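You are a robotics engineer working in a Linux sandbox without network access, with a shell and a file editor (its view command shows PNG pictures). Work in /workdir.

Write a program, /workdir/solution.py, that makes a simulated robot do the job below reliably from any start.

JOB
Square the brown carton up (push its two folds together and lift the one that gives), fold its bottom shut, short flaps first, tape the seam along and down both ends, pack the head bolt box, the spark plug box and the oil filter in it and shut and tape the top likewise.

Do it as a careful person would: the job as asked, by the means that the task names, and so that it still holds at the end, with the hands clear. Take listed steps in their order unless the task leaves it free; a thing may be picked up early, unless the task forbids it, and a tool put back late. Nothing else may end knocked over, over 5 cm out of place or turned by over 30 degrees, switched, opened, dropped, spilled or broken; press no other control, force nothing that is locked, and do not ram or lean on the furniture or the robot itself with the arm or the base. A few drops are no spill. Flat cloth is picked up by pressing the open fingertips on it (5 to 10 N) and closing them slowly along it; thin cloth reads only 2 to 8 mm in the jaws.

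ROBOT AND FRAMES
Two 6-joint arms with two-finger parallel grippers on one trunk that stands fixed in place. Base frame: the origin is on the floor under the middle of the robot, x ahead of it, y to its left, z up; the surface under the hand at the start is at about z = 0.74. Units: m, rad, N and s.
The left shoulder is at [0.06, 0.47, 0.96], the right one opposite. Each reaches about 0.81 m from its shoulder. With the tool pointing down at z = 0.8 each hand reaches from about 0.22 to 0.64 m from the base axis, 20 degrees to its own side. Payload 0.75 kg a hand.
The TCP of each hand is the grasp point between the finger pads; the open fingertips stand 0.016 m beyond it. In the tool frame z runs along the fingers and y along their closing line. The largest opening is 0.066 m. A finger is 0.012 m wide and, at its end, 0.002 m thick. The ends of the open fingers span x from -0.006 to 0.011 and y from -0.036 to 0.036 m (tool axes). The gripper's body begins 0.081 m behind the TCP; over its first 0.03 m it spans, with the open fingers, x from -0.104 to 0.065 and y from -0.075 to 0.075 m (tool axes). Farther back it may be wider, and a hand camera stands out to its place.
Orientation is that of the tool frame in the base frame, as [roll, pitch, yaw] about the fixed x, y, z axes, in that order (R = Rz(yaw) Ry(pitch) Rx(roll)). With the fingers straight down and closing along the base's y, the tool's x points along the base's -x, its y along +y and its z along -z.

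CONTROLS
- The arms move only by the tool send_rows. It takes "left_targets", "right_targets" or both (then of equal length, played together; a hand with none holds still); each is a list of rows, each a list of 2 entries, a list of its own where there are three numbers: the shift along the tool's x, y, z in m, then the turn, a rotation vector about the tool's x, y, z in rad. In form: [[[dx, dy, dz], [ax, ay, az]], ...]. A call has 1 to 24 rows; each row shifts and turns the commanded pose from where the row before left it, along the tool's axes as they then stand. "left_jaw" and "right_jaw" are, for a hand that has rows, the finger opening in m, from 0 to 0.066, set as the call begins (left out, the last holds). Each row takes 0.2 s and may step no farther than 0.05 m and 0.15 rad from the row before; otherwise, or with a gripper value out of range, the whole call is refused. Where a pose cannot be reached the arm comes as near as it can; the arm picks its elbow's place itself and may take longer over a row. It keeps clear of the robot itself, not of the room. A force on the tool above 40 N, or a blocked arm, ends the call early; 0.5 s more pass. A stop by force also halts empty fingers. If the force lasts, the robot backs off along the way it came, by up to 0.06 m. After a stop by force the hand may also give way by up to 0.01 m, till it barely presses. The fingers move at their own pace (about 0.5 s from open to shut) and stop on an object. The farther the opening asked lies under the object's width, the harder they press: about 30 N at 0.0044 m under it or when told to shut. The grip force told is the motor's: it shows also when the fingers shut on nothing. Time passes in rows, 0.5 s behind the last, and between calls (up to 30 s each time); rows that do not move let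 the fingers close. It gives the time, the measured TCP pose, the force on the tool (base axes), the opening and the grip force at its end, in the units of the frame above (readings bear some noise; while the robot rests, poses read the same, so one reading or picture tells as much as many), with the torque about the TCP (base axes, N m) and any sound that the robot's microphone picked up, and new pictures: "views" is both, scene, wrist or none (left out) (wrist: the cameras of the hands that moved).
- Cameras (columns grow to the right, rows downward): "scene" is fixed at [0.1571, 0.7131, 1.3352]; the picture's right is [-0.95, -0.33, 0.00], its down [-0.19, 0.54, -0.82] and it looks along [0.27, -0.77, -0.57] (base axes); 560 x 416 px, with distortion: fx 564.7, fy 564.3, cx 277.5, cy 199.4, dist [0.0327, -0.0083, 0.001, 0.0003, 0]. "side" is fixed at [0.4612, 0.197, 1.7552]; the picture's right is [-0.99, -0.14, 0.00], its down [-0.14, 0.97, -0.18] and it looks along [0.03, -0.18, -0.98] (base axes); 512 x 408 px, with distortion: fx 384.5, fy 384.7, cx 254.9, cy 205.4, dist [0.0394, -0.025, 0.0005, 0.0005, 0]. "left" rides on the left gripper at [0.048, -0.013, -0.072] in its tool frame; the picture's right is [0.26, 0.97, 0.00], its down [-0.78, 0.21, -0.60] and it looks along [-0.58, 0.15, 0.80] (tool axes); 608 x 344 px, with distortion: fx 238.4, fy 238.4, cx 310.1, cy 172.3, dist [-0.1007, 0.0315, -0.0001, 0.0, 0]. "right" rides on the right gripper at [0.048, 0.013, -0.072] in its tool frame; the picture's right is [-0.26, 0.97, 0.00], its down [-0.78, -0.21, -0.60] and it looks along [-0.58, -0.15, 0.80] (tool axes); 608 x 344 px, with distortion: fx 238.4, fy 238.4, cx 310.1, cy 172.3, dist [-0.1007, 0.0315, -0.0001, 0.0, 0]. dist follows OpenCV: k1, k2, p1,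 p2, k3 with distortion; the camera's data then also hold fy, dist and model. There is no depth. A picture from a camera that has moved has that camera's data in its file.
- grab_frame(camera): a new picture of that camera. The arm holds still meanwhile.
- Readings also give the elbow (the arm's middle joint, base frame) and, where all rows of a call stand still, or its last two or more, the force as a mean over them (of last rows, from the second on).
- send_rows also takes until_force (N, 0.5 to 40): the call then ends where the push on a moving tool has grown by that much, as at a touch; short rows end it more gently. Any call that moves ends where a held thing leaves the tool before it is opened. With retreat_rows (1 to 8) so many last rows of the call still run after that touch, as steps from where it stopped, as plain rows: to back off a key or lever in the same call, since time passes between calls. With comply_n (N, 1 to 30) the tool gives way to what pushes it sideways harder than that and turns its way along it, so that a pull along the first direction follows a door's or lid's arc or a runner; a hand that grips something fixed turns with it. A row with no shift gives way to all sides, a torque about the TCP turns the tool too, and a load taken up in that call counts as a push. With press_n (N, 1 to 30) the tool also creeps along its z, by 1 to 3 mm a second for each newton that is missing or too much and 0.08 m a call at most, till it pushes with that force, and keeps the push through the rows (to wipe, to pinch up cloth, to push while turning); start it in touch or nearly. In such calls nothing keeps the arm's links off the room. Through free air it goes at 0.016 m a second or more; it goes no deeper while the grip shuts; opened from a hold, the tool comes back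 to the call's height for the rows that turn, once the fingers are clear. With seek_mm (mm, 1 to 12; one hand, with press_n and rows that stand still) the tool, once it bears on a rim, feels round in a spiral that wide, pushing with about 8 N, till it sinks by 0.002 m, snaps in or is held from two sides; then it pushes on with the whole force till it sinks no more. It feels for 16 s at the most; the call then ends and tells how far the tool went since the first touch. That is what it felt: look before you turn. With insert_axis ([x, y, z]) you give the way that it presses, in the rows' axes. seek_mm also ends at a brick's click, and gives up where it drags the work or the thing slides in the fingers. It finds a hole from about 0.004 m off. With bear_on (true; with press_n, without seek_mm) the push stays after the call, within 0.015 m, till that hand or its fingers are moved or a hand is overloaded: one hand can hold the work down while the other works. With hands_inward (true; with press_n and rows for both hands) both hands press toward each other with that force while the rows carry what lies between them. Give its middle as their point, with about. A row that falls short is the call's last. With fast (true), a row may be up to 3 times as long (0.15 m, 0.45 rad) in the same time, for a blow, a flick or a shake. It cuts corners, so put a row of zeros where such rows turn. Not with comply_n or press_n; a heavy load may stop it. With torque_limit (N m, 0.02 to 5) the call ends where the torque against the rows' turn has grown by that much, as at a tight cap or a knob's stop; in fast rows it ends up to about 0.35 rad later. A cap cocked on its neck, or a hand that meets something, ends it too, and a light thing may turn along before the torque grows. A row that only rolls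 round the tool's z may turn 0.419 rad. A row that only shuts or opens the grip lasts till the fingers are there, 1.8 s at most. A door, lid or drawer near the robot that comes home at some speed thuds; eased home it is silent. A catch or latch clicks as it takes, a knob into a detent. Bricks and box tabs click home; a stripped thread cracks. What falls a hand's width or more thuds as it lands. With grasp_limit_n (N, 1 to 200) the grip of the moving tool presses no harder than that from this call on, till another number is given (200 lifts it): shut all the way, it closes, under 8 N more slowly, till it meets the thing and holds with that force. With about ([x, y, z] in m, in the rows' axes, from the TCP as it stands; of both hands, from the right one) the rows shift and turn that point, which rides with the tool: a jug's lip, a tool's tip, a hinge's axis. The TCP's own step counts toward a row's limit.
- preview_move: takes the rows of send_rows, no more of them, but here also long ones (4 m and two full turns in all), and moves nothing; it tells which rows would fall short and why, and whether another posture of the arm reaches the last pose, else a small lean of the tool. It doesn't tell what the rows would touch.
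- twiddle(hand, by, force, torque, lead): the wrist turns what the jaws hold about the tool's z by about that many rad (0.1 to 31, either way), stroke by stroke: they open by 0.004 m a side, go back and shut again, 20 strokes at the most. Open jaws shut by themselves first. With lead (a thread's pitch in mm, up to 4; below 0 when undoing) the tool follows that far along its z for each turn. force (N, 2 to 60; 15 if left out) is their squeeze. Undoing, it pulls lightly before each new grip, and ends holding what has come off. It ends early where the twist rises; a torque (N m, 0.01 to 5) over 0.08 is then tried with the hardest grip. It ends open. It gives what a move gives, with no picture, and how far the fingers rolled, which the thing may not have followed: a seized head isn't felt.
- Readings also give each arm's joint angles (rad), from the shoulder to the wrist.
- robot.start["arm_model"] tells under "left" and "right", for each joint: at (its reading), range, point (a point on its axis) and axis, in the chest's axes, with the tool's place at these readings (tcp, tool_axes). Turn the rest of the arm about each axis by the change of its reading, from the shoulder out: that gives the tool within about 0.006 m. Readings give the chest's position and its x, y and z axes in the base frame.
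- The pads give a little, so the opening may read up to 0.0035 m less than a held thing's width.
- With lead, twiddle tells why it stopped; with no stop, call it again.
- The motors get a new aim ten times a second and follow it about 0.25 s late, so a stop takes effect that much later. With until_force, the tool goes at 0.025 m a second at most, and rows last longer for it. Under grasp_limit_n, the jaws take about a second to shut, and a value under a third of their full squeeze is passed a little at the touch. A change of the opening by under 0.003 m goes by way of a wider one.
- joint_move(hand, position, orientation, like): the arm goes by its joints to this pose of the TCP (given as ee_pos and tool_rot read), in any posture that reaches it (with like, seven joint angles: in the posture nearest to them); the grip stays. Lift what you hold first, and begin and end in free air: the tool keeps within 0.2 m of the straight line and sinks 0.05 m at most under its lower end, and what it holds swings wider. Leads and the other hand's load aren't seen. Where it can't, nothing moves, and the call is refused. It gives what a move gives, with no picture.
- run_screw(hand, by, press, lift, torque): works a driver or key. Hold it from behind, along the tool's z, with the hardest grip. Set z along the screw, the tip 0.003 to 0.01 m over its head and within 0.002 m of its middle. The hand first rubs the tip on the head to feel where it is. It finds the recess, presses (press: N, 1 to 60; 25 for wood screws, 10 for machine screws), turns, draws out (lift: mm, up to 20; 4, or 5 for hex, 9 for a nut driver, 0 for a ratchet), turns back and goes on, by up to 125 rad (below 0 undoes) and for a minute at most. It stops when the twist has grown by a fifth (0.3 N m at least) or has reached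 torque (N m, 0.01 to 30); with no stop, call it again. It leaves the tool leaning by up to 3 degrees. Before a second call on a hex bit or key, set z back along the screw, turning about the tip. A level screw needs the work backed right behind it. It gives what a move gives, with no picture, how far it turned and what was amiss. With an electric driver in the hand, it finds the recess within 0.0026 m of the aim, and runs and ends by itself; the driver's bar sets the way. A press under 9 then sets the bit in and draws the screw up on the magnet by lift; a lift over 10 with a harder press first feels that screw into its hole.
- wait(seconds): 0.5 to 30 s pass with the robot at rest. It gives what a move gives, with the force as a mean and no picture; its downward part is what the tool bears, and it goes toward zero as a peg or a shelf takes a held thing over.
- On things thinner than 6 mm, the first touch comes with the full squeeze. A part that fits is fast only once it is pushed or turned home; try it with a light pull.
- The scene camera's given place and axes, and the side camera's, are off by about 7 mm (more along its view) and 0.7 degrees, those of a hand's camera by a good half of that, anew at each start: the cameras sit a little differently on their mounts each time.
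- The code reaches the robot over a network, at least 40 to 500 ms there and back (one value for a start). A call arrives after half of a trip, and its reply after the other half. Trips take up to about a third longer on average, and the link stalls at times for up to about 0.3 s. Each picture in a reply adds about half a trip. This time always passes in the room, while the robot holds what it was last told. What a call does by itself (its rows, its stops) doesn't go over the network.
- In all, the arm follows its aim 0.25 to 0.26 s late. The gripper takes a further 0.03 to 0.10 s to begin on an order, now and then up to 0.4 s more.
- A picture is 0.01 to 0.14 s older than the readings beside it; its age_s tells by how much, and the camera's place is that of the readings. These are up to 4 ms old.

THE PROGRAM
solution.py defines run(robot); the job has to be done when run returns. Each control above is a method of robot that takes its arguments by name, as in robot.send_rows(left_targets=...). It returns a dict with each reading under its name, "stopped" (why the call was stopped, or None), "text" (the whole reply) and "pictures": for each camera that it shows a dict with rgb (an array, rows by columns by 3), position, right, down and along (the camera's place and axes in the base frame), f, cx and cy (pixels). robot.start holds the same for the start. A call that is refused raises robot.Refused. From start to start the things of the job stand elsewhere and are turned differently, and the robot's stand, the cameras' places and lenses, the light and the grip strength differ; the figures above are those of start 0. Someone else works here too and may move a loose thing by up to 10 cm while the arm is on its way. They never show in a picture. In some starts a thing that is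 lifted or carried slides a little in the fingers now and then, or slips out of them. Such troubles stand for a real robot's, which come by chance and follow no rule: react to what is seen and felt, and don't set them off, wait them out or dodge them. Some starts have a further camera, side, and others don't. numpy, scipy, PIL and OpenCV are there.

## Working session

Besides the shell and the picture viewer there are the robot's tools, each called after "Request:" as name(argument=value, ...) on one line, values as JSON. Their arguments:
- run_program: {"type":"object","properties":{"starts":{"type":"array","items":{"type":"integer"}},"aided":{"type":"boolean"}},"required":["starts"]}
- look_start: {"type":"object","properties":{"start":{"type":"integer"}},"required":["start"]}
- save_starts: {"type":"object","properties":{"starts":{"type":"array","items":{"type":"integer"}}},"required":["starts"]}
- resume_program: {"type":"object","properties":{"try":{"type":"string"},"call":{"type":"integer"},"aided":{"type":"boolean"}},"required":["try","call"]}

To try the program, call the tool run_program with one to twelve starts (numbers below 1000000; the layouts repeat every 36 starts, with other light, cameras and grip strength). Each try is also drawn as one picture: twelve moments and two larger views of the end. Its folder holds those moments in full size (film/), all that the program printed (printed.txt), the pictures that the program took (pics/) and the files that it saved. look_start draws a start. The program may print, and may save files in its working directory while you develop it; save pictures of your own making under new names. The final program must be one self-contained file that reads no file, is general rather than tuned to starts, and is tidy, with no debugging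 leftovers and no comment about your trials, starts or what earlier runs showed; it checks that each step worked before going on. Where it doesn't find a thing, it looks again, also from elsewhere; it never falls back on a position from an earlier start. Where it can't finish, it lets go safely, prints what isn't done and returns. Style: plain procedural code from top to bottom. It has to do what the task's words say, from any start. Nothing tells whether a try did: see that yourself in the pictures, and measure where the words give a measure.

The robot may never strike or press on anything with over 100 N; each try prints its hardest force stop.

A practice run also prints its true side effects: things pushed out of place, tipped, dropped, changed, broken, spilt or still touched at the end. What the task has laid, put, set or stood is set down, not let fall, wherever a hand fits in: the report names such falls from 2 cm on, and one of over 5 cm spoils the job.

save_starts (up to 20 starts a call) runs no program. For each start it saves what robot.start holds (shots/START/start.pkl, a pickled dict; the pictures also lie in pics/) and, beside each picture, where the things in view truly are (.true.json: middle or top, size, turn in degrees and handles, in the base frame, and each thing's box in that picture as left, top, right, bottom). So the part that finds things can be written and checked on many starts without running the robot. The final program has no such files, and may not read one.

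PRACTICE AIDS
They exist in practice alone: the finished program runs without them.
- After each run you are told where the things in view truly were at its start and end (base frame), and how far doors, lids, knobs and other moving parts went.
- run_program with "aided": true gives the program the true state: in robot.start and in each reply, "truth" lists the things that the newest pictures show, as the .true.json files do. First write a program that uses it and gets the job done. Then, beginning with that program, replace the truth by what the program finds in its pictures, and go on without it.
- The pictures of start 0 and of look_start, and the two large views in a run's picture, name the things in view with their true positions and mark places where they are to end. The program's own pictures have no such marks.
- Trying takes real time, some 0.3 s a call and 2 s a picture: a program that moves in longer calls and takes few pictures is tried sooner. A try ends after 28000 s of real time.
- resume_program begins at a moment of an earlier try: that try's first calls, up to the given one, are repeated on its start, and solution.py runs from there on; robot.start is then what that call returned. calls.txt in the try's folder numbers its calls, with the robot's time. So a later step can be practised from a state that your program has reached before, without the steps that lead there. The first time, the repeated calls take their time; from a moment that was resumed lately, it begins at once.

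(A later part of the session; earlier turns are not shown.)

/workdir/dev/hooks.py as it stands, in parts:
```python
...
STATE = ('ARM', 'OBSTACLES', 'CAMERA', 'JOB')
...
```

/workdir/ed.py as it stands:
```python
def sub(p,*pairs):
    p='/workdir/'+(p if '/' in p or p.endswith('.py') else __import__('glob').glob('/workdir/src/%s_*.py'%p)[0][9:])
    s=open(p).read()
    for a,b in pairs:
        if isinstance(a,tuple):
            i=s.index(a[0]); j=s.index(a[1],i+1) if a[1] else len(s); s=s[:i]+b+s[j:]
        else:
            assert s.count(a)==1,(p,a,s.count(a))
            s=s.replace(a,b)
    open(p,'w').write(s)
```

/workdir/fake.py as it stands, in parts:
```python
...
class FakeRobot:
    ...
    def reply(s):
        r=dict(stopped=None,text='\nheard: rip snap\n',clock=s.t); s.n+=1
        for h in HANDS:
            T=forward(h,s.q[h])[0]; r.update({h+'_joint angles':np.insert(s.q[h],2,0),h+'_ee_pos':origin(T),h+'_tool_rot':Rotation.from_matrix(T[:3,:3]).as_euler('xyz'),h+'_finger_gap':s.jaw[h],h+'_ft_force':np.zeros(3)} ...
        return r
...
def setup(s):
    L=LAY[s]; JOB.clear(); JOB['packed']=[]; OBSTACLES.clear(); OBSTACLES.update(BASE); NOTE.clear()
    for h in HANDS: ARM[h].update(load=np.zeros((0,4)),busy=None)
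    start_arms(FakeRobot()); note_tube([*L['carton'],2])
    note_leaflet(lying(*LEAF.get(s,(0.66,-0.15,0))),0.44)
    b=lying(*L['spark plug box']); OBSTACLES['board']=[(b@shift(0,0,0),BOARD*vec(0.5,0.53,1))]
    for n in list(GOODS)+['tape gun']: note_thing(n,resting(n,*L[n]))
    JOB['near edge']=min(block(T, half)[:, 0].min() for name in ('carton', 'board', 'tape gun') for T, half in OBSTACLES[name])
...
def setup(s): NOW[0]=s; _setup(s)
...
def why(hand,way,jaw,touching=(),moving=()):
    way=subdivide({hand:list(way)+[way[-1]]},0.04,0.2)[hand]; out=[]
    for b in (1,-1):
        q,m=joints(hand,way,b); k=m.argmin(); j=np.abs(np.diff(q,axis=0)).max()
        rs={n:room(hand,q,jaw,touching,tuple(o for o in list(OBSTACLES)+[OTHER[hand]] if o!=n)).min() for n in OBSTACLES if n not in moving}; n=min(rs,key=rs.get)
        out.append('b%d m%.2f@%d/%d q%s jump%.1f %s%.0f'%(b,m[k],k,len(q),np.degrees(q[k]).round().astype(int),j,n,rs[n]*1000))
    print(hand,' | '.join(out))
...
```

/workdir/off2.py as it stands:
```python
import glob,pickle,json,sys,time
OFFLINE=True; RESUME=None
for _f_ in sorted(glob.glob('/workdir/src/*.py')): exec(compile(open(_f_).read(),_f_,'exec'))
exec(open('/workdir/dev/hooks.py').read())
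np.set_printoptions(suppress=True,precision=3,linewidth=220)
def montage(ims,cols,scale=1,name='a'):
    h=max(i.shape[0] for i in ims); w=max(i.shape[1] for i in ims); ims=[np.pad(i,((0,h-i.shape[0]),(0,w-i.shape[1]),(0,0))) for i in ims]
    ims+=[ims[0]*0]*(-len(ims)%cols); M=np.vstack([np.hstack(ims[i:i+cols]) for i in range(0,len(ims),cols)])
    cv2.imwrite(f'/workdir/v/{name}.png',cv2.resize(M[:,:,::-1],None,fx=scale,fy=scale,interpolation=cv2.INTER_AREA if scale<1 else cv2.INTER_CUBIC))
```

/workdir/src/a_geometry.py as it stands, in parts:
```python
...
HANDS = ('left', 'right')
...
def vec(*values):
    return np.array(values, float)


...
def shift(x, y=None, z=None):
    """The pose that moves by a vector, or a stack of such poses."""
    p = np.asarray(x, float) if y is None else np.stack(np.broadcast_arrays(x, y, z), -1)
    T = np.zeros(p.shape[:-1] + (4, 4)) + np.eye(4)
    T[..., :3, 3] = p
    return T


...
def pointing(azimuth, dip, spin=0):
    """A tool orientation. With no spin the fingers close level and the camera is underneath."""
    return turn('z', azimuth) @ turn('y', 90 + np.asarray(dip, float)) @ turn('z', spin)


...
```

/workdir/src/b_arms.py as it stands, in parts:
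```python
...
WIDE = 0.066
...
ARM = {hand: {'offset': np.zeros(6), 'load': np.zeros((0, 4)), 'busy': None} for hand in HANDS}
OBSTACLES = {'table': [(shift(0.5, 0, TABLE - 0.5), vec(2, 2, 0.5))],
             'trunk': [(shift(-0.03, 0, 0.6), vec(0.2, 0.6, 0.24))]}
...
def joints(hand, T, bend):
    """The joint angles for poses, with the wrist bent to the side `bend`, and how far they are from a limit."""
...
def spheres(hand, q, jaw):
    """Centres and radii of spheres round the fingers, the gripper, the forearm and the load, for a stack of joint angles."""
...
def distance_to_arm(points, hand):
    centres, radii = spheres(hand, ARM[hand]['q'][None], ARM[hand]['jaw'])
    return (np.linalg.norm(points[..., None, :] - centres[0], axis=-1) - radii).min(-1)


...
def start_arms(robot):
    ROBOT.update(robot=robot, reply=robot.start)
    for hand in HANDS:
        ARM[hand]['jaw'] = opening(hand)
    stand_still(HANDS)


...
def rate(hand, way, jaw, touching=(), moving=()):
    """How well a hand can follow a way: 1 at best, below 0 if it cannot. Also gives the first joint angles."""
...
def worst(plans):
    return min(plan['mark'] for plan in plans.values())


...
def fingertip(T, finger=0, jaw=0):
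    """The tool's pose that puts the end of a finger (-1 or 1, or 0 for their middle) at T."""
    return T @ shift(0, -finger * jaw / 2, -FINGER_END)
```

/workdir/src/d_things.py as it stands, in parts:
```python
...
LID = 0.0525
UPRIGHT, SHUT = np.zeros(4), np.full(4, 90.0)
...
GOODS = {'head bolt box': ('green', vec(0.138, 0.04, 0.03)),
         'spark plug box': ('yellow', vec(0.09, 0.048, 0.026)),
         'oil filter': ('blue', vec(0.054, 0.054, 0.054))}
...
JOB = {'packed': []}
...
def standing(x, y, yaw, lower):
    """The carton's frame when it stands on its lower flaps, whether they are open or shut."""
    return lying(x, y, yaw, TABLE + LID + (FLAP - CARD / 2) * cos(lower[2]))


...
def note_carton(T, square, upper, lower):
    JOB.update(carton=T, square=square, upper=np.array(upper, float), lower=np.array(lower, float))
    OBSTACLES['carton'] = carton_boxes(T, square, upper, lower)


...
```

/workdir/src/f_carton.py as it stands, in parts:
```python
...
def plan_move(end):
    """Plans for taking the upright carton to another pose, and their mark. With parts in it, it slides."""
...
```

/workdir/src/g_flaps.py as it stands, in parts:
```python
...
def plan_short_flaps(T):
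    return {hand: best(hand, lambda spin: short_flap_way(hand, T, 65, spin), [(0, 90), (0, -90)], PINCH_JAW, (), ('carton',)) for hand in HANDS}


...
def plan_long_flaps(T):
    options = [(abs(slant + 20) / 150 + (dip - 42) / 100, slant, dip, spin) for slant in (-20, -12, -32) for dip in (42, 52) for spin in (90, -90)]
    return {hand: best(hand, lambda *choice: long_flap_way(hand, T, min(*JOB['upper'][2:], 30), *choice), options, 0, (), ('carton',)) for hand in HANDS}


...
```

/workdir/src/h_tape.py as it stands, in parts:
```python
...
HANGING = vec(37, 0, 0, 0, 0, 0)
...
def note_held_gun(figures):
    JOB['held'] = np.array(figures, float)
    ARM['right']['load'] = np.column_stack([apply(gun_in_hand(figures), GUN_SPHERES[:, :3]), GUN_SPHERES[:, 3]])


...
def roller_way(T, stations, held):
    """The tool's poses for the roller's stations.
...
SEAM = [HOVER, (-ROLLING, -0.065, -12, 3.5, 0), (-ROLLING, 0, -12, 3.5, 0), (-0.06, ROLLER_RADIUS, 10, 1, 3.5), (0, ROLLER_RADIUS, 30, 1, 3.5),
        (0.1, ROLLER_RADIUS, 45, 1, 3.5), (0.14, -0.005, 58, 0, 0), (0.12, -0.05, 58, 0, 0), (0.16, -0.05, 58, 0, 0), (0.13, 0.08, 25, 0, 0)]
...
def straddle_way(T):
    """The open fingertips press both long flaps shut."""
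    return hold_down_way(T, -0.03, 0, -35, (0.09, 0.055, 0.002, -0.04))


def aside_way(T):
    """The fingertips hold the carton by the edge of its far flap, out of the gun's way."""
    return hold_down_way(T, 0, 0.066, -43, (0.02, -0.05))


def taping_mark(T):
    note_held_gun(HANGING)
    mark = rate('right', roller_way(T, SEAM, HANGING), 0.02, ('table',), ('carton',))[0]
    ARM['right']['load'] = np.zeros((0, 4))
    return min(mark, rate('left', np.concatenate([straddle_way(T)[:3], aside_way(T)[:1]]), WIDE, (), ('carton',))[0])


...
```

```bash
cd /workdir && grep -n -B2 -A1 -E "^## pinched|^## shut|out of reach" runs/075_start0/log.txt | cut -c1-220 | head -40; grep -E "^## " runs/075_start0/log.txt | sed -n 6,12p | cut -c1-150; cat > f5.py <<'E'
exec(open('/workdir/fake.py').read())
setup(0); JOB['packed']=['x']
for n in GOODS: del OBSTACLES[n]
for lower in (SHUT,):
  for yaw in (-34,-42,-50,-58):
    print('yaw',yaw)
    for x in (0.35,0.37,0.39,0.41):
        out=[]
        for y in (-0.13,-0.15,-0.17,-0.19,-0.21):
            T=standing(x,y,yaw,lower); note_carton(T,90,vec(0,0,-65,-65),lower)
            note_held_gun(HANGING); a=rate('right', roller_way(T, SEAM, HANGING), 0.02, ('table',), ('carton',))[0]; ARM['right']['load']=np.zeros((0,4))
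            b=rate('left',straddle_way(T),WIDE,(),('carton',))[0]; c=rate('left',aside_way(T),0.03,(),('carton',))[0]
            d=worst(plan_long_flaps(T)); e=worst(plan_move(T)[0])
            out.append('%4.1f%5.1f%5.1f%5.1f%5.1f'%(a,b,c,d,e))
        print(x,' | '.join(out))
E
OMP_NUM_THREADS=1 python3 f5.py
```

```text
123-  .584 t1002 l [ 0.33  -0.117  0.831] e[ 3  0 -1] r[0 0 0] F[0 2 8] g17.0 r [ 0.49  -0.278  0.837] e[-2  0  1] r[0 0 1] F[4 6 0] g14.9
124-  .585 t1003 l [ 0.331 -0.117  0.831] e[ 2  1 -1] r[0 0 0] F[ 10 -22  -2] g17.0 r [ 0.491 -0.278  0.837] e[-1  0  6] r[ 0 -1  0] F[-5  0 18] g14.9
125:## pinched [153, 147] (0.459 -0.138 0.792) -45 90 bB=90 bT=-69 bw=92 fB=90 fT=-70 lB=89 lT=149 lw=87 rT=143 rw=87
126-  .587 t1004 l [ 0.331 -0.117  0.831] e[ 2  2 -1] r[0 0 0] F[ 10 -21  -3] g17.0 r [ 0.491 -0.278  0.837] e[-1  0  6] r[0 0 0] F[-2  1 19] g14.9
127-  .588 t1005 l [ 0.331 -0.116  0.831] e[ 3  2 -1] r[0 0 0] F[ 10 -20  -2] g17.0 r [ 0.491 -0.278  0.837] e[-1  0  6] r[0 0 0] F[-2  1 18] g14.9
128-  .589 t1006 l [ 0.331 -0.116  0.83 ] e[3 2 3] r[0 0 0] F[ 0  0 11] g16.7 r [ 0.491 -0.278  0.837] e[0 0 9] r[1 0 0] F[-2 -1 23] g14.9
129:## pinched [154, 148] (0.459 -0.138 0.792) -45 90 bB=90 bT=-69 bw=92 fB=90 fT=-70 lB=89 lT=149 lw=87 rT=143 rw=87
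130-  .591 t1007 l [ 0.331 -0.116  0.83 ] e[3 2 3] r[0 0 0] F[ 0  0 12] g16.7 r [ 0.491 -0.278  0.837] e[0 0 9] r[1 0 0] F[-4  0 23] g14.9
131-  .592 t1008 l [ 0.331 -0.116  0.83 ] e[3 2 3] r[0 0 0] F[ 0  2 13] g16.7 r [ 0.491 -0.278  0.837] e[0 0 9] r[1 0 0] F[-3  0 23] g14.9
132-  .593 t1009 l [ 0.332 -0.117  0.83 ] e[3 2 7] r[0 0 1] F[-2  3 16] g16.7 r [ 0.491 -0.278  0.837] e[ 0  0 13] r[1 0 0] F[-6 -2 26] g14.9
133:## pinched [154, 148] (0.459 -0.138 0.792) -45 90 bB=90 bT=-69 bw=92 fB=90 fT=-70 lB=89 lT=149 lw=87 rT=143 rw=87
134-  .595 t1011 l [ 0.332 -0.117  0.83 ] e[3 2 7] r[0 0 1] F[-3  3 15] g16.7 r [ 0.491 -0.278  0.837] e[ 0  0 13] r[ 1 -1  0] F[-6 -1 28] g14.9
135-  .596 t1012 l [ 0.332 -0.117  0.83 ] e[3 2 7] r[0 0 1] F[-1  4 15] g16.7 r [ 0.491 -0.278  0.837] e[ 0  0 13] r[ 1 -1  0] F[-7 -1 28] g14.9
136-  .597 t1013 l [ 0.332 -0.117  0.83 ] e[ 3  1 11] r[0 0 1] F[-4  6 20] g16.7 r [ 0.492 -0.278  0.836] e[ 0  0 17] r[ 1 -1  0] F[-9 -4 30] g14.9
137:## pinched [154, 149] (0.459 -0.138 0.792) -45 90 bB=90 bT=-69 bw=92 fB=90 fT=-70 lB=89 lT=149 lw=87 rT=143 rw=87
138:  .600 t1035 l [ 0.33  -0.116  0.815] e[ 1  2 -4] r[0 0 0] F[ 3 -6  5] g50.2 r [ 0.493 -0.278  0.837] e[ 1 -1 17] r[ 1 -1  0] F[3 0 0] g50.2 right hand out of reach, approached as far as the arm can: row 1 (row 1: th
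139-  .601 t1038 l [ 0.291 -0.081  0.923] e[-1  2 -5] r[1 0 0] F[  6 -15  -1] g49.9 r [ 0.525 -0.323  0.921] e[ -3 -10  -7] r[ 1 -1  0] F[-16  -3  -2] g50.2
--
165-  .621 t1066 l [ 0.432 -0.168  0.859] e[ 6  0 11] r[-1 -1  0] F[ 1 -4  8] g0.0
166-  .622 t1067 l [ 0.433 -0.169  0.859] e[ 7 -1 14] r[-1 -1  0] F[ 3 -4  9] g0.0
167:## shut (0.462 -0.137 0.792) -45 90 bT=90 bw=92 fT=90 lT=90 lw=87 rT=90
168-  .625 t1086 l [ 0.468 -0.128  0.968] e[2 1 2] r[0 0 0] F[-2  1 -6] g0.0 r [ 0.359 -0.268  0.964] e[ 1 -2 -2] r[0 1 0] F[ 0  0 -7] g0.0
--
221-   gun in tool c [ 62. -11.  90.] h [ 6.  6. 16.] roller true [-61.   6.  12.] model [-58.   4.  15.] lean 11 model 10 -35 92
222-  .670 t1152 l [ 0.463 -0.137  0.876] e[ 2  1 -3] r[0 0 0] F[-14  16   2] g30.1
223:  .671 t1154 l [ 0.468 -0.144  0.863] e[ 7 -6 54] r[-4 -1  1] F[ 9 -9 16] g30.1 left hand out of reach, approached as far as the arm can: row 8 (row 8: joint 2 at its end (1 is at the shoulder); short by 0.008 m and 
224-Traceback (most recent call last):
--
238-    return send(paths, jaws, **options)
239-  File "solution.py", line 311, in send
240:    raise RuntimeError('a move was cut short: %s' % (reply['stopped'] or 'out of reach'))
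241:RuntimeError: a move was cut short: out of reach
242-
## pinched [154, 149] (0.459 -0.138 0.792) -45 90 bB=90 bT=-69 bw=92 fB=90 fT=-70 lB=89 lT=149 lw=87 rT=143 rw=87
##  (0.459 -0.138 0.792) -45 90 bT=-69 bw=92 fB=90 fT=-70 lB=89 lT=91 lw=87 rB=89 rT=87 rw=87
## shut (0.462 -0.137 0.792) -45 90 bT=90 bw=92 fT=90 lT=90 lw=87 rT=90
##  (0.462 -0.137 0.792) -45 90 bT=43 bw=92 fT=42 lT=90 lw=87 rB=89 rT=88 rw=87
## gripped (0.462 -0.137 0.792) -45 90 bB=90 bT=43 bw=92 fT=42 lT=90 lw=87 rB=89 rT=88 rw=87
## hover (0.462 -0.137 0.792) -45 90 bB=90 bT=43 bw=92 fT=42 lT=90 lw=87 rB=89 rT=88 rw=87
## straddled (0.462 -0.137 0.792) -45 90 bT=90 bw=92 fT=90 lT=90 lw=87 rT=90
yaw -34
0.35  0.2 -0.2  0.8  1.0 -1.2 |  0.2 -0.2  0.7  1.0 -1.2 |  0.2 -0.3  0.6  1.0 -1.2 |  0.2 -0.3  0.6  0.8 -1.2 |  0.1 -0.1  0.6  0.7 -1.2
0.37  0.5 -0.1  0.8  1.0 -1.2 |  0.5 -0.1  0.8  1.0 -1.2 |  0.5 -0.2  0.7  1.0 -1.2 |  0.4 -0.2  0.7  0.7 -1.2 |  0.1 -0.0  0.7  0.7 -1.2
0.39  0.9  0.0  0.9  1.0 -0.9 |  0.9 -0.0  0.9  1.0 -0.8 |  0.8 -0.1  0.8  0.8 -0.7 |  0.4 -0.0  0.8  0.9 -0.5 |  0.1  0.1  0.6  0.5 -0.5
0.41  1.0  0.1  1.0  1.0 -1.4 |  1.0  0.1  1.0  1.0 -1.3 |  0.9  0.0  0.8  1.0 -1.2 |  0.4  0.1  0.6  0.7 -1.1 |  0.1  0.3  0.4  0.3 -1.0
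yaw -42
0.35  0.1  0.4  1.0  1.0 -1.2 |  0.5  0.3  1.0  1.0 -1.2 |  0.3  0.3  1.0  1.0 -1.2 |  0.1  0.2  0.8  1.0 -1.2 | -0.5  0.2  0.6  0.7 -1.2
0.37  0.5  0.5  1.0  1.0 -0.4 |  0.7  0.4  1.0  1.0 -0.4 |  0.3  0.4  0.9  0.9 -0.4 |  0.1  0.3  0.7  0.9 -0.4 | -0.5  0.4  0.5  0.7 -0.4
0.39  0.6  0.6  1.0  1.0  0.4 |  0.7  0.5  0.9  1.0  0.4 |  0.3  0.5  0.7  1.0  0.4 |  0.1  0.5  0.5  0.8  0.3 | -0.5  0.5  0.2  0.5 -0.1
0.41  0.7  0.7  0.9  1.0  0.1 |  0.8  0.6  0.7  1.0  0.2 |  0.3  0.6  0.5  0.9  0.2 |  0.2  0.6  0.3  0.7  0.3 | -0.5  0.5 -0.0  0.3 -0.1
yaw -50
0.35 -1.7  0.9  1.0  1.0 -0.2 | -1.3  0.8  0.9  1.0 -0.2 | -0.8  0.8  0.7  1.0 -0.2 | -0.4  0.8  0.5  0.9 -0.2 | -0.5  0.8  0.3  0.8 -0.2
0.37 -1.6  1.0  0.9  1.0  0.5 | -1.2  0.9  0.7  1.0  0.5 | -0.7  0.9  0.5  1.0  0.4 | -0.4  0.9  0.3  0.9 -0.0 | -0.5  0.7 -0.0  0.6 -0.1
0.39 -1.6  1.0  0.7  1.0  0.5 | -1.1  1.0  0.6  1.0  0.5 | -0.7  1.0  0.3  1.0  0.4 | -0.4  0.8  0.1  0.7 -0.0 | -0.5  0.6 -0.5  0.4 -0.1
0.41 -1.5  1.0  0.6  1.0  0.5 | -1.1  1.0  0.4  1.0  0.5 | -0.1  0.9  0.1  0.8  0.4 | -0.4  0.6 -0.4  0.6 -0.0 | -0.5  0.4 -0.9  0.1 -0.1
yaw -58
0.35 -2.9  1.0  0.7  1.0  0.2 | -2.4  1.0  0.6  0.9  0.2 | -1.9  1.0  0.3  1.0  0.2 | -1.4  0.9  0.0  0.9  0.2 | -1.0  0.7 -0.7  0.7  0.2
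0.37 -2.8  1.0  0.6  1.0  0.4 | -2.3  1.0  0.3  1.0  0.4 | -1.8  1.0  0.1  0.9  0.3 | -1.4  0.8 -0.4  0.7  0.2 | -0.9  0.5 -1.0 -0.7  0.1
0.39 -2.8  1.0  0.3  0.9  0.5 | -2.3  1.0  0.1  0.9  0.5 | -1.8  0.8 -0.4  0.7  0.2 | -1.3  0.6 -0.9 -0.7 -0.1 | -0.9  0.4 -1.3 -1.0 -0.1
0.41 -2.8  1.0  0.1  0.9  0.5 | -2.3  0.9 -0.4  0.6  0.5 | -1.8  0.7 -0.9 -0.7  0.3 | -1.3  0.4 -1.2 -1.0 -0.1 | -0.9  0.1 -1.6 -1.3 -0.1
```

```bash
cd /workdir && sed -n 138p runs/075_start0/log.txt | cut -c150-600; sed -n 223p runs/075_start0/log.txt | cut -c60-700; python3 - <<'E'
exec(open('/workdir/ed.py').read())
sub('h',("""roller_way(T, SEAM, HANGING), 0.02, ('table',), ('carton',))[0]""","""roller_way(T, SEAM, HANGING), 0.02, ('table',), ('carton', 'tape gun'))[0]"""),
("""    return min(mark, rate('left', np.concatenate([straddle_way(T)[:3], aside_way(T)[:1]]), WIDE, (), ('carton',))[0])""",
"""    return min(mark, rate('left', np.concatenate([straddle_way(T)[:3], aside_way(T)]), WIDE, (), ('carton',))[0])"""))
E
cat >> fake.py <<'E'
def load(path):
    st=pickle.load(open(path,'rb')); r=FakeRobot()
    for k in STATE: globals()[k].clear(); globals()[k].update(st[k])
    for h in HANDS: ARM[h]['offset']=np.zeros(6); r.q[h]=ARM[h]['q']; r.jaw[h]=ARM[h]['jaw']
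    r.start=r.reply(); start_arms(r)
E
cat > f5.py <<'E'
exec(open('/workdir/fake.py').read())
load('runs/075_start0/mark_s8.pkl'); print(JOB['near edge'])
for pl in [(0.39,-0.13,-42),(0.39,-0.15,-42),(0.39,-0.17,-42),(0.41,-0.15,-42),(0.41,-0.19,-42),(0.39,-0.17,-46),(0.39,-0.17,-50)]:
    T=standing(*pl,SHUT); p,m=plan_move(T)
    print(pl,np.round([taping_mark(T),worst(plan_short_flaps(T)),worst(plan_long_flaps(T)),m,p['left']['mark'],p['right']['mark']],2))
    if pl[1]==-0.15:
        for h in HANDS: why(h,p[h]['way'],WIDE,(),('carton',))
E
OMP_NUM_THREADS=1 python3 f5.py
```

```text
nd out of reach, approached as far as the arm can: row 1 (row 1: the arm can't take that pose from this posture; short by 0.0 m and 0.052 rad)
1] F[ 9 -9 16] g30.1 left hand out of reach, approached as far as the arm can: row 8 (row 8: joint 2 at its end (1 is at the shoulder); short by 0.008 m and 0.0 rad)
0.26864404363448596
(0.39, -0.13, -42) [ 0.57  1.    1.   -0.13 -0.13  0.47]
(0.39, -0.15, -42) [ 0.54  1.    1.   -0.13 -0.13  0.53]
left b1 m0.08@8/17 q[  61   42  100  167   22 -171] jump5.9 trunk-3 | b-1 m0.27@8/17 q[ 61  42 100 -13 -22   9] jump0.5 trunk-3
right b1 m0.16@13/17 q[  12   61   52   39  100 -131] jump0.3 tape gun13 | b-1 m-0.02@15/17 q[  11   58   47 -141 -106   53] jump0.3 tape gun13
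(0.39, -0.17, -42) [ 0.54  1.    1.   -0.13 -0.13  0.53]
(0.41, -0.15, -42) [0.66 0.97 1.   0.18 0.48 0.18]
left b1 m0.08@9/17 q[  65   42  100 -167   22  171] jump5.9 trunk12 | b-1 m0.26@8/17 q[ 60  42  99 -16 -22  12] jump0.5 trunk12
right b1 m0.05@13/17 q[  11   67   40   40  105 -127] jump0.3 tape gun13 | b-1 m-0.13@15/17 q[  10   66   31 -139 -112   58] jump0.3 tape gun13
(0.41, -0.19, -42) [0.29 1.   0.66 0.32 0.48 0.32]
(0.39, -0.17, -46) [0.54 1.   0.87 0.09 0.09 0.53]
(0.39, -0.17, -50) [-0.67  1.    1.    0.4   0.4   0.49]
```

```bash
cd /workdir; cat > f5.py <<'E'
exec(open('/workdir/fake.py').read())
setup(0); JOB['packed']=['x']
for n in GOODS: del OBSTACLES[n]
for lower in (SHUT,UPRIGHT):
 for pl in [(0.39,-0.15,-42),(0.41,-0.18,-44)]:
  T=standing(*pl,lower); note_carton(T,90,vec(90,90,45,45),lower); print(pl,lower[0])
  for slant in (-35,-25,-15,-5):
    out=[]
    for dip in (20,35,45,55,65):
      for spin in (0,180):
        way=fingertip(T@shift(-0.03,0,LID+0.005+vec(0.09,0.055,0.002,-0.02))@pointing(slant,dip,spin))
        aside=fingertip(T@shift(0,0.066,LID+0.005+vec(0.02,-0.04))@pointing(-43,35,spin))
        out.append('%4.1f'%rate('left',np.concatenate([way,aside]),WIDE,(),('carton',))[0])
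      out.append('|')
    print(slant,' '.join(out))
E
OMP_NUM_THREADS=1 python3 f5.py
```

```text
(0.39, -0.15, -42) 90.0
-35  0.8  0.8 |  0.5  0.5 |  0.9  0.9 |  1.0  1.0 | -0.8 -0.8 |
-25  0.4  0.4 | -0.1 -0.1 |  0.6  0.3 |  1.0  0.1 | -0.7 -0.7 |
-15 -0.3 -15.2 | -7.2 -7.1 |  0.4 -14.7 |  1.0 -16.0 | -0.7 -16.8 |
-5 -0.1 -14.4 | -6.0 -8.3 |  0.0 -14.3 |  0.9 -15.6 | -0.8 -16.6 |
(0.41, -0.18, -44) 90.0
-35  0.4  0.4 |  0.4  0.4 |  0.4  0.4 | -0.8 -0.8 | -1.6 -1.6 |
-25  0.2  0.2 |  0.1  0.1 |  0.4  0.4 | -0.7 -0.7 | -1.5 -1.5 |
-15 -0.2 -14.1 | -1.7 -12.6 |  0.4 -15.5 | -0.7 -16.2 | -1.5 -16.9 |
-5 -1.8 -12.5 | -0.8 -13.5 |  0.4 -15.4 | -0.8 -16.1 | -1.6 -16.8 |
(0.39, -0.15, -42) 0.0
-35  0.7  0.7 |  0.7  0.7 |  1.0  1.0 |  0.2  0.2 | -1.4 -1.4 |
-25 -0.1 -0.1 |  0.2  0.2 |  1.0  0.2 |  0.5  0.0 | -1.3 -1.3 |
-15 -0.8 -13.5 | -1.0 -13.3 |  1.0 -15.6 |  0.5 -16.3 | -1.3 -16.9 |
-5 -3.5 -10.8 | -0.5 -13.8 |  0.9 -15.5 |  0.1 -16.1 | -1.4 -16.8 |
(0.41, -0.18, -44) 0.0
-35  0.8  0.8 |  0.8  0.8 |  0.2  0.2 | -1.3 -1.3 | -2.2 -2.2 |
-25  0.0  0.0 |  0.6  0.6 |  0.6  0.3 | -1.2 -1.2 | -2.1 -2.1 |
-15 -3.0 -11.2 |  0.5 -14.8 |  0.7 -16.0 | -1.2 -16.5 | -2.1 -17.0 |
-5 -6.3 -8.0 |  0.6 -15.1 |  0.4 -16.0 | -1.3 -16.4 | -2.1 -16.9 |
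```

```bash
cd /workdir && cat > f5.py <<'E'
exec(open('/workdir/fake.py').read())
setup(0); note_held_gun(HANGING)
T=standing(0.39,-0.15,-42,SHUT); note_carton(T,90,vec(90,90,45,45),SHUT)
def gap(L,st,jaw):
    ARM['right'].update(q=joints('right',roller_way(T,[st],HANGING)[0],1)[0],jaw=0.02)
    c,r=spheres('left',joints('left',L,1)[0][None],jaw); return round((distance_to_arm(c,'right')-r).min()*1000)
for along,slant,dip in [(-0.03,-35,35),(-0.03,-15,45),(-0.045,-15,45),(-0.045,-15,52),(-0.06,-15,52)]:
    L=fingertip(T@shift(along,0,LID+0.005)@pointing(slant,dip)); print(along,slant,dip,[gap(L,(a,0.0125,l,0,0),WIDE) for a,l in ((-0.095,0),(-0.075,5),(-0.06,10))])
L=fingertip(T@shift(0,0.066,LID+0.005)@pointing(-43,35)); print([gap(L,(a,0.0125,l,0,0),0.03) for a,l in ((-0.06,10),(-0.02,23),(0.02,33),(0.06,40),(0.1,45),(0.14,58))])
E
OMP_NUM_THREADS=1 python3 f5.py
```

```text
-0.03 -35 35 [87, 68, 54]
-0.03 -15 45 [98, 79, 65]
-0.045 -15 45 [113, 94, 79]
-0.045 -15 52 [112, 93, 75]
-0.06 -15 52 [127, 108, 90]
[68, 41, 32, 34, 32, 45]
```

```bash
cd /workdir && wc -l src/*.py && cat src/h_tape.py
```

```text
  121 src/a_geometry.py
  386 src/b_arms.py
  232 src/c_vision.py
  124 src/d_things.py
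  232 src/e_looking.py
  320 src/f_carton.py
  132 src/g_flaps.py
  287 src/h_tape.py
  164 src/i_packing.py
   67 src/j_job.py
 2065 total

# ---------------------------------------------------------------- taping
#
# The gun is taken from above by its handle. As it is lifted it swings in the fingers, until it hangs at an angle to them.

GUN_SPHERES = np.array([[-0.13, -0.017, 0, 0.02], [-0.05, -0.017, 0, 0.02], [0.036, 0.01, 0, 0.052], [0.1, -0.01, 0, 0.033], [0.1415, -0.05, 0, 0.02]])
HANGING = vec(37, 0, 0, 0, 0, 0)
SAG = vec(0, 0, -4.5, 0, 0, 0)


def gun_in_hand(figures):
    """The gun's frame in the tool frame, by its swing, its other two turns and its shift."""
    return (shift(figures[3:] + 0.012 * EZ) @ turn('y', figures[0] - 90) @ turn('x', 180 + figures[1]) @ turn('z', figures[2])
            @ shift(0.002 * EZ - GRIP))


def note_held_gun(figures):
    JOB['held'] = np.array(figures, float)
    ARM['right']['load'] = np.column_stack([apply(gun_in_hand(figures), GUN_SPHERES[:, :3]), GUN_SPHERES[:, 3]])


def gun_tilting_way(T, skew, drag, hanging):
    """Down to the handle, and up along an arc round the gun's head, which is first dragged some way toward the robot."""
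    tilts = np.r_[0, 0, np.arange(0, 64, 7), 63]
    head = vec(0.154, GRIP[1], -GUN_HEIGHT)
    grips = origin(shift(head - np.outer(drag * np.minimum(tilts / 30, 1), EX)) @ turn('y', tilts) @ shift(GRIP - head))
    above = 0.01 + np.r_[0.1, 0.045, np.zeros(10), 0.04]
    return T @ shift(grips + np.outer(above, EZ)) @ turn('y', (hanging - 27) * tilts / 63) @ pointing(skew, 90, 180)


def roller_way(T, stations, held):
    """The tool's poses for the roller's stations.

    A station is how far the roller is past the carton's middle, its height over the lid, how far the gun leans forward,
    and the forces along the seam and downward (N), for which the soft arm is sent farther.
    """
    along, height, lean, push, bear = np.array(stations, float).T

    def tool(lean):
        return T @ shift(-along, 0, LID + height) @ turn('y', 90 - lean) @ turn('x', 90) @ shift(-ROLLER) @ inverse(gun_in_hand(held))

    moment = -push * (0.2355 * cos(lean) + 0.033 * sin(lean)) - bear * (0.2355 * sin(lean) - 0.033 * cos(lean))
    return at(origin(tool(lean)) - np.outer(0.004 * push, axis(T, 0)) - np.outer(0.0022 * bear, EZ), tool(lean + 11.5 * moment))


ROLLING = END_WALL + ROLLER_RADIUS
HOVER = (-0.165, -0.04, -12, 0, 0)
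SEAM = [HOVER, (-ROLLING, -0.065, -12, 3.5, 0), (-ROLLING, 0, -12, 3.5, 0), (-0.06, ROLLER_RADIUS, 10, 1, 3.5), (0, ROLLER_RADIUS, 30, 1, 3.5),
        (0.1, ROLLER_RADIUS, 45, 1, 3.5), (0.14, -0.005, 58, 0, 0), (0.12, -0.05, 58, 0, 0), (0.16, -0.05, 58, 0, 0), (0.13, 0.08, 25, 0, 0)]


def hold_down_way(T, along, across, slant, heights):
    return fingertip(T @ shift(along, across, LID + 0.005 + np.array(heights)) @ pointing(slant, 35))


def straddle_way(T):
    """The open fingertips press both long flaps shut."""
    return hold_down_way(T, -0.03, 0, -35, (0.09, 0.055, 0.002, -0.04))


def aside_way(T):
    """The fingertips hold the carton by the edge of its far flap, out of the gun's way."""
    return hold_down_way(T, 0, 0.066, -43, (0.02, -0.05))


def taping_mark(T):
    note_held_gun(HANGING)
    mark = rate('right', roller_way(T, SEAM, HANGING), 0.02, ('table',), ('carton', 'tape gun'))[0]
    ARM['right']['load'] = np.zeros((0, 4))
    return min(mark, rate('left', np.concatenate([straddle_way(T)[:3], aside_way(T)]), WIDE, (), ('carton',))[0])


def turning_way(lifted, hover, way_round):
    """From where the gun was lifted to the carton's end, turning about the upright so that it swings no further."""
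    azimuths = heading(axis(lifted, 1)), heading(axis(hover, 1))
    total = (azimuths[1] - azimuths[0]) % 360 - 360 * way_round
    level = subdivide({'right': [lifted, at(origin(hover), turn('z', -total) @ hover)]}, 0.02, 0.05)['right']
    return at(origin(level), turn('z', np.linspace(0, total, len(level))) @ level)


def take_gun():
    """Picks the gun up and brings it to the carton's near end."""
    last_seen = JOB['tape gun']
    find_thing('tape gun', 'right')
    if 'gun home' not in JOB or np.linalg.norm(origin(JOB['tape gun']) - origin(last_seen)) > 0.03:
        JOB['gun home'] = JOB['tape gun']
    hover = roller_way(JOB['carton'], [HOVER], HANGING)[0]

    def way_of(skew, drag, way_round):
        lifting = gun_tilting_way(JOB['tape gun'], skew, drag, HANGING[0])
        return np.concatenate([lifting, turning_way(lifting[-1], hover, way_round)[1:]])

    options = [(abs(skew) / 30 + drag, skew, drag, way_round) for skew in range(-12, 13, 3) for drag in (0.02, 0.07, 0.12, 0.17) for way_round in (0, 1)]
    plans = {'right': best('right', way_of, options, 0.05, ('table',), ('tape gun',))}
    approach(plans)
    check_thing('tape gun', 'right')
    glide(part_of(plans, 1, 2), 0.02)
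    glide(part_of(plans, 2, 3), 0.01)
    settle('right')
    set_jaws({'right': 0})
    wait(1)
    dbg_gun('gripped')
    if abs(opening('right') - 0.0216) > 0.004:
        raise RuntimeError('the handle of the gun is not in the fingers')
    del OBSTACLES['tape gun']
    note_held_gun(HANGING)
    ARM['right']['busy'] = 'tape gun'
    glide(part_of(plans, 3, 13), 0.025)
    glide(part_of(plans, 13), 0.025)
    settle('right')
    dbg_gun('hover')


def put_gun_back():
    """Sets the gun's head down where it lay, and lowers the handle in an arc."""
    measure_held_gun()
    along, beside, height = roller_place()
    if along > -0.16 and abs(beside) < 0.06:
        stations = [(along, max(height, 0.06), 20, 0, 0), (HOVER[0], 0.05, 15, 0, 0)] if along > -0.11 else [HOVER]
        glide({'right': roller_way(JOB['carton'], stations, JOB['held'])}, 0.02)

    def way_of(skew, drag, way_round):
        lifting = gun_tilting_way(JOB['gun home'] @ turn('z', skew), 0, drag, JOB['held'][0])
        return np.concatenate([lifting, turning_way(lifting[-1], aim('right'), way_round)[1:]])[::-1]

    crowding = {skew: max(0.06 - clearance(apply(JOB['gun home'] @ turn('z', skew), GUN_SPHERES[:, :3]), ()), 0) for skew in range(-15, 16, 3)}
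    options = [(abs(skew) / 25 + 20 * crowding[skew] + 3 * drag, skew, drag, way_round)
               for skew in crowding for drag in (0, 0.04, 0.08, 0.12, 0.17) for way_round in (0, 1)]
    plan = best('right', way_of, options, 0.05, ('table',))
    dbg('lowering', plan['mark'], plan['choice'])
    glide({'right': plan['way'][:-12]}, 0.025)
    measure_held_gun()
    way = way_of(*plan['choice'])
    glide({'right': way[-13:-12]}, 0.01)
    press({'right': way[-12:-2]}, 0.012)
    settle('right')
    dbg_gun('down')
    set_jaws({'right': 0.05})
    ARM['right'].update(busy=None, load=np.zeros((0, 4)))
    note_thing('tape gun', JOB['gun home'] @ turn('z', plan['choice'][0]))
    glide({'right': way[-2:]}, 0.02)
    find_thing('tape gun', 'right')
    dbg('gun left', place_of(inverse(JOB['gun home']) @ JOB['tape gun']))


def held_gun_shape(figures):
    T = where('right') @ gun_in_hand(figures)
    return [('red', block(T @ shift(-0.0885, -0.017, 0.001), vec(0.0645, 0.0105, 0.0155))),
            ('orange', drum(T @ shift(ROLL), (0.052, 0.052), (-0.022, 0.026)))]


def measure_held_gun(*views):
    """Sees how the gun hangs in the fingers. Says whether that could be seen."""
    views = [*views, take('scene'), take('right')]
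    results = []
    for swing_by in (0, 14, -14, 28, -28):
        if max((share for _, _, share in results), default=0) < 0.55:
            results.append(fit(held_gun_shape, views, JOB['held'] + vec(swing_by, 0, 0, 0, 0, 0), (10, 3, 2, 0.008, 0.001, 0.008), (30, 16, 8, 4, 3)))
    figures, doubt, share = max(results, key=lambda result: result[2])
    dbg('HELD', figures * vec(1, 1, 1, 1000, 1000, 1000), doubt * vec(1, 1, 1, 1000, 1000, 1000), share, len(results)); dbg_save('held')
    if share > 0.55:
        note_held_gun(figures)
    return share > 0.55


def roller_place():
    """How far the roller is past the carton's middle, beside its seam and over its lid."""
    return apply(inverse(JOB['carton']) @ where('right') @ gun_in_hand(JOB['held']), ROLLER) * vec(-1, 1, 1) - LID * EZ


def roll(*stations, step=0.005):
    """Takes the roller through stations and steers it toward the seam. Says whether the tape was heard."""
    text = press({'right': roller_way(JOB['carton'] @ shift(0, JOB['steer'], 0), stations, JOB['held'])}, step)
    JOB['steer'] = np.clip(JOB['steer'] - 0.5 * roller_place()[1], -0.025, 0.025)
    dbg_gun(np.array(stations[-1]) * vec(1000, 1000, 1, 1, 1))
    return any(line.startswith('heard') and ('rip' in line or 'snap' in line) for line in text.split('\n'))


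def hold_flaps_shut():
    T = JOB['carton']
    way = straddle_way(T)
    mark, q = rate('left', np.concatenate([way[:3], aside_way(T)[:1]]), WIDE, (), ('carton',))
    approach({'left': {'mark': mark, 'q': q, 'jaw': WIDE, 'choice': ()}})
    ARM['left']['busy'] = 'carton'
    glide({'left': way[1:2]}, 0.02)
    check_carton('left')
    press({'left': way[2:]}, 0.008)
    dbg_truth('straddled')


def tape_near_end():
    """Rolls up the near end wall, pushing harder until the tape comes, and over the edge."""
    lean = HOVER[2]
    for push in (3.1, 3.7, 4.4, None):
        if push is None:
            raise RuntimeError('the tape does not stick to the near end')
        roll((-ROLLING - 0.008, -0.068, lean, 0, 0), step=0.01)
        roll((-ROLLING, -0.068, lean, push, 0))
        if roll((-ROLLING, -0.025, lean, push, -1)):
            break
        roll((-ROLLING - 0.008, -0.025, lean, 0, 0), step=0.01)
    roll((-ROLLING, -0.01, lean, push, -1), (-ROLLING, -0.002, lean, push, 0))
    roll((-ROLLING + 0.002, 0.008, -10, 2, 0), (-ROLLING + 0.007, 0.015, -8, 1.5, 0), step=0.003)
    roll((-END_WALL, 0.015, -5, 1.3, 0), (-0.107, ROLLER_RADIUS, -3, 1, 2), step=0.003)
    roll((-0.095, ROLLER_RADIUS, 0, 0.8, 3.5), (-0.06, ROLLER_RADIUS, 10, 0.3, 3.5))


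def tape_top():
    """Rolls along the seam, while the left hand makes way and holds the carton by its far flap."""
    aside = aside_way(JOB['carton'])
    press({'left': [at(origin(aim('left')) * vec(1, 1, 0) + origin(aside[0]) * EZ, aim('left')), aside[0]]}, 0.012, {'left': 0.03})
    press({'left': aside[1:]}, 0.008)
    heard = [roll((along, ROLLER_RADIUS, lean, push, 3.5), step=0.007) for along, lean, push in ((-0.02, 23, 0.3), (0.02, 33, 1), (0.06, 40, 1), (0.1, 45, 1))]
    if not any(heard):
        raise RuntimeError('the tape does not stick to the seam')


def tape_far_end():
    """Rolls off the far edge, comes back against the wall just under it, rolls down, and tears the tape off."""
    roll((0.113, ROLLER_RADIUS, 50, 1, 2.5))
    note_held_gun(JOB['held'] + SAG)
    roll((0.142, 0.004, 58, 0, 0))
    roll((0.138, -0.02, 58, 0, 0))
    settle('right')
    dbg_gun('settled')
    roll((ROLLING, -0.02, 58, 0, 0), (ROLLING, -0.02, 58, -2.3, 0))
    roll((ROLLING, -0.045, 58, -2.3, 0.5))
    roll((ROLLING, -0.072, 58, -2.3, 0.5))
    roll((0.155, -0.06, 58, 0, 0), step=0.008)
    for height in (0.08, 0.11, 0.14):
        if roll((0.16, height - 0.07, 45, 0, 0), (0.14, height, 25, 0, 0), step=0.015):
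            return


def lay_tape():
    views = []
    while not (views and measure_held_gun(views[-1])):
        if len(views) == 3:
            raise RuntimeError('the gun is not seen in the fingers')
        views.append(look('left', apply(where('right') @ gun_in_hand(JOB['held']), ROLL), 0.3, views, steep=0.1))
    JOB['steer'] = 0
    glide({'right': roller_way(JOB['carton'], [HOVER], JOB['held'])}, 0.01)
    settle('right')
    hold_flaps_shut()
    tape_near_end()
    tape_top()
    tape_far_end()
    lifted = aside_way(JOB['carton'])[0]
    glide({'left': [lifted, shift(0.06 * (EZ - axis(lifted, 2))) @ lifted]}, 0.012)
    ARM['left']['busy'] = None
    note_carton(JOB['carton'], JOB['square'], SHUT, JOB['lower'])


def tape_is_on():
    """Looks whether the tape lies along the whole seam and down both ends."""
    for hand in HANDS:
        end = JOB['carton'] @ turn('z', 90 - 90 * SIDE[hand]) @ shift(-END_WALL, 0, LID)
        strip = np.array([(0, 0, -down) for down in np.arange(0.014, 0.04, 0.005)] + [(along, 0, 0) for along in np.arange(0.014, 0.12, 0.008)])
        views = []
        while len(views) < 3:
            views.append(look(hand, origin(end), 0.27, views, steep=0, toward=axis(end, 0)))
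            values, visible = np.moveaxis([seen_as(views[-1], 'tape', apply(end, strip + vec(0, across, 0))) for across in (-0.05, -0.01, 0.01, 0.05)], 1, 0)
            taped = values[1:3].max(0) - values[[0, 3]].mean(0) > 0.08
            dbg('TAPE', hand, np.round(values[1:3].max(0) - values[[0, 3]].mean(0), 2), values[[0, 3]].mean(), visible.min())
            if (~taped).sum() < 2:
                break
        else:
            return False
    return True


def tape_seam():
    for _ in range(2):
        if JOB['upper'][2:].min() < 40:
            fold_long_flaps()
        bring_carton([taping_mark], TAPING_PLACE)
        dbg_mark('longs%d' % DEV['step'])
        take_gun()
        dbg_mark('gun%d' % DEV['step'])
        lay_tape()
        dbg_mark('tape%d' % DEV['step'])
        put_gun_back()
        find_standing()
        if tape_is_on():
            return
    if JOB['upper'][2:].min() < 80:
        raise RuntimeError('the tape does not hold the flaps')
```

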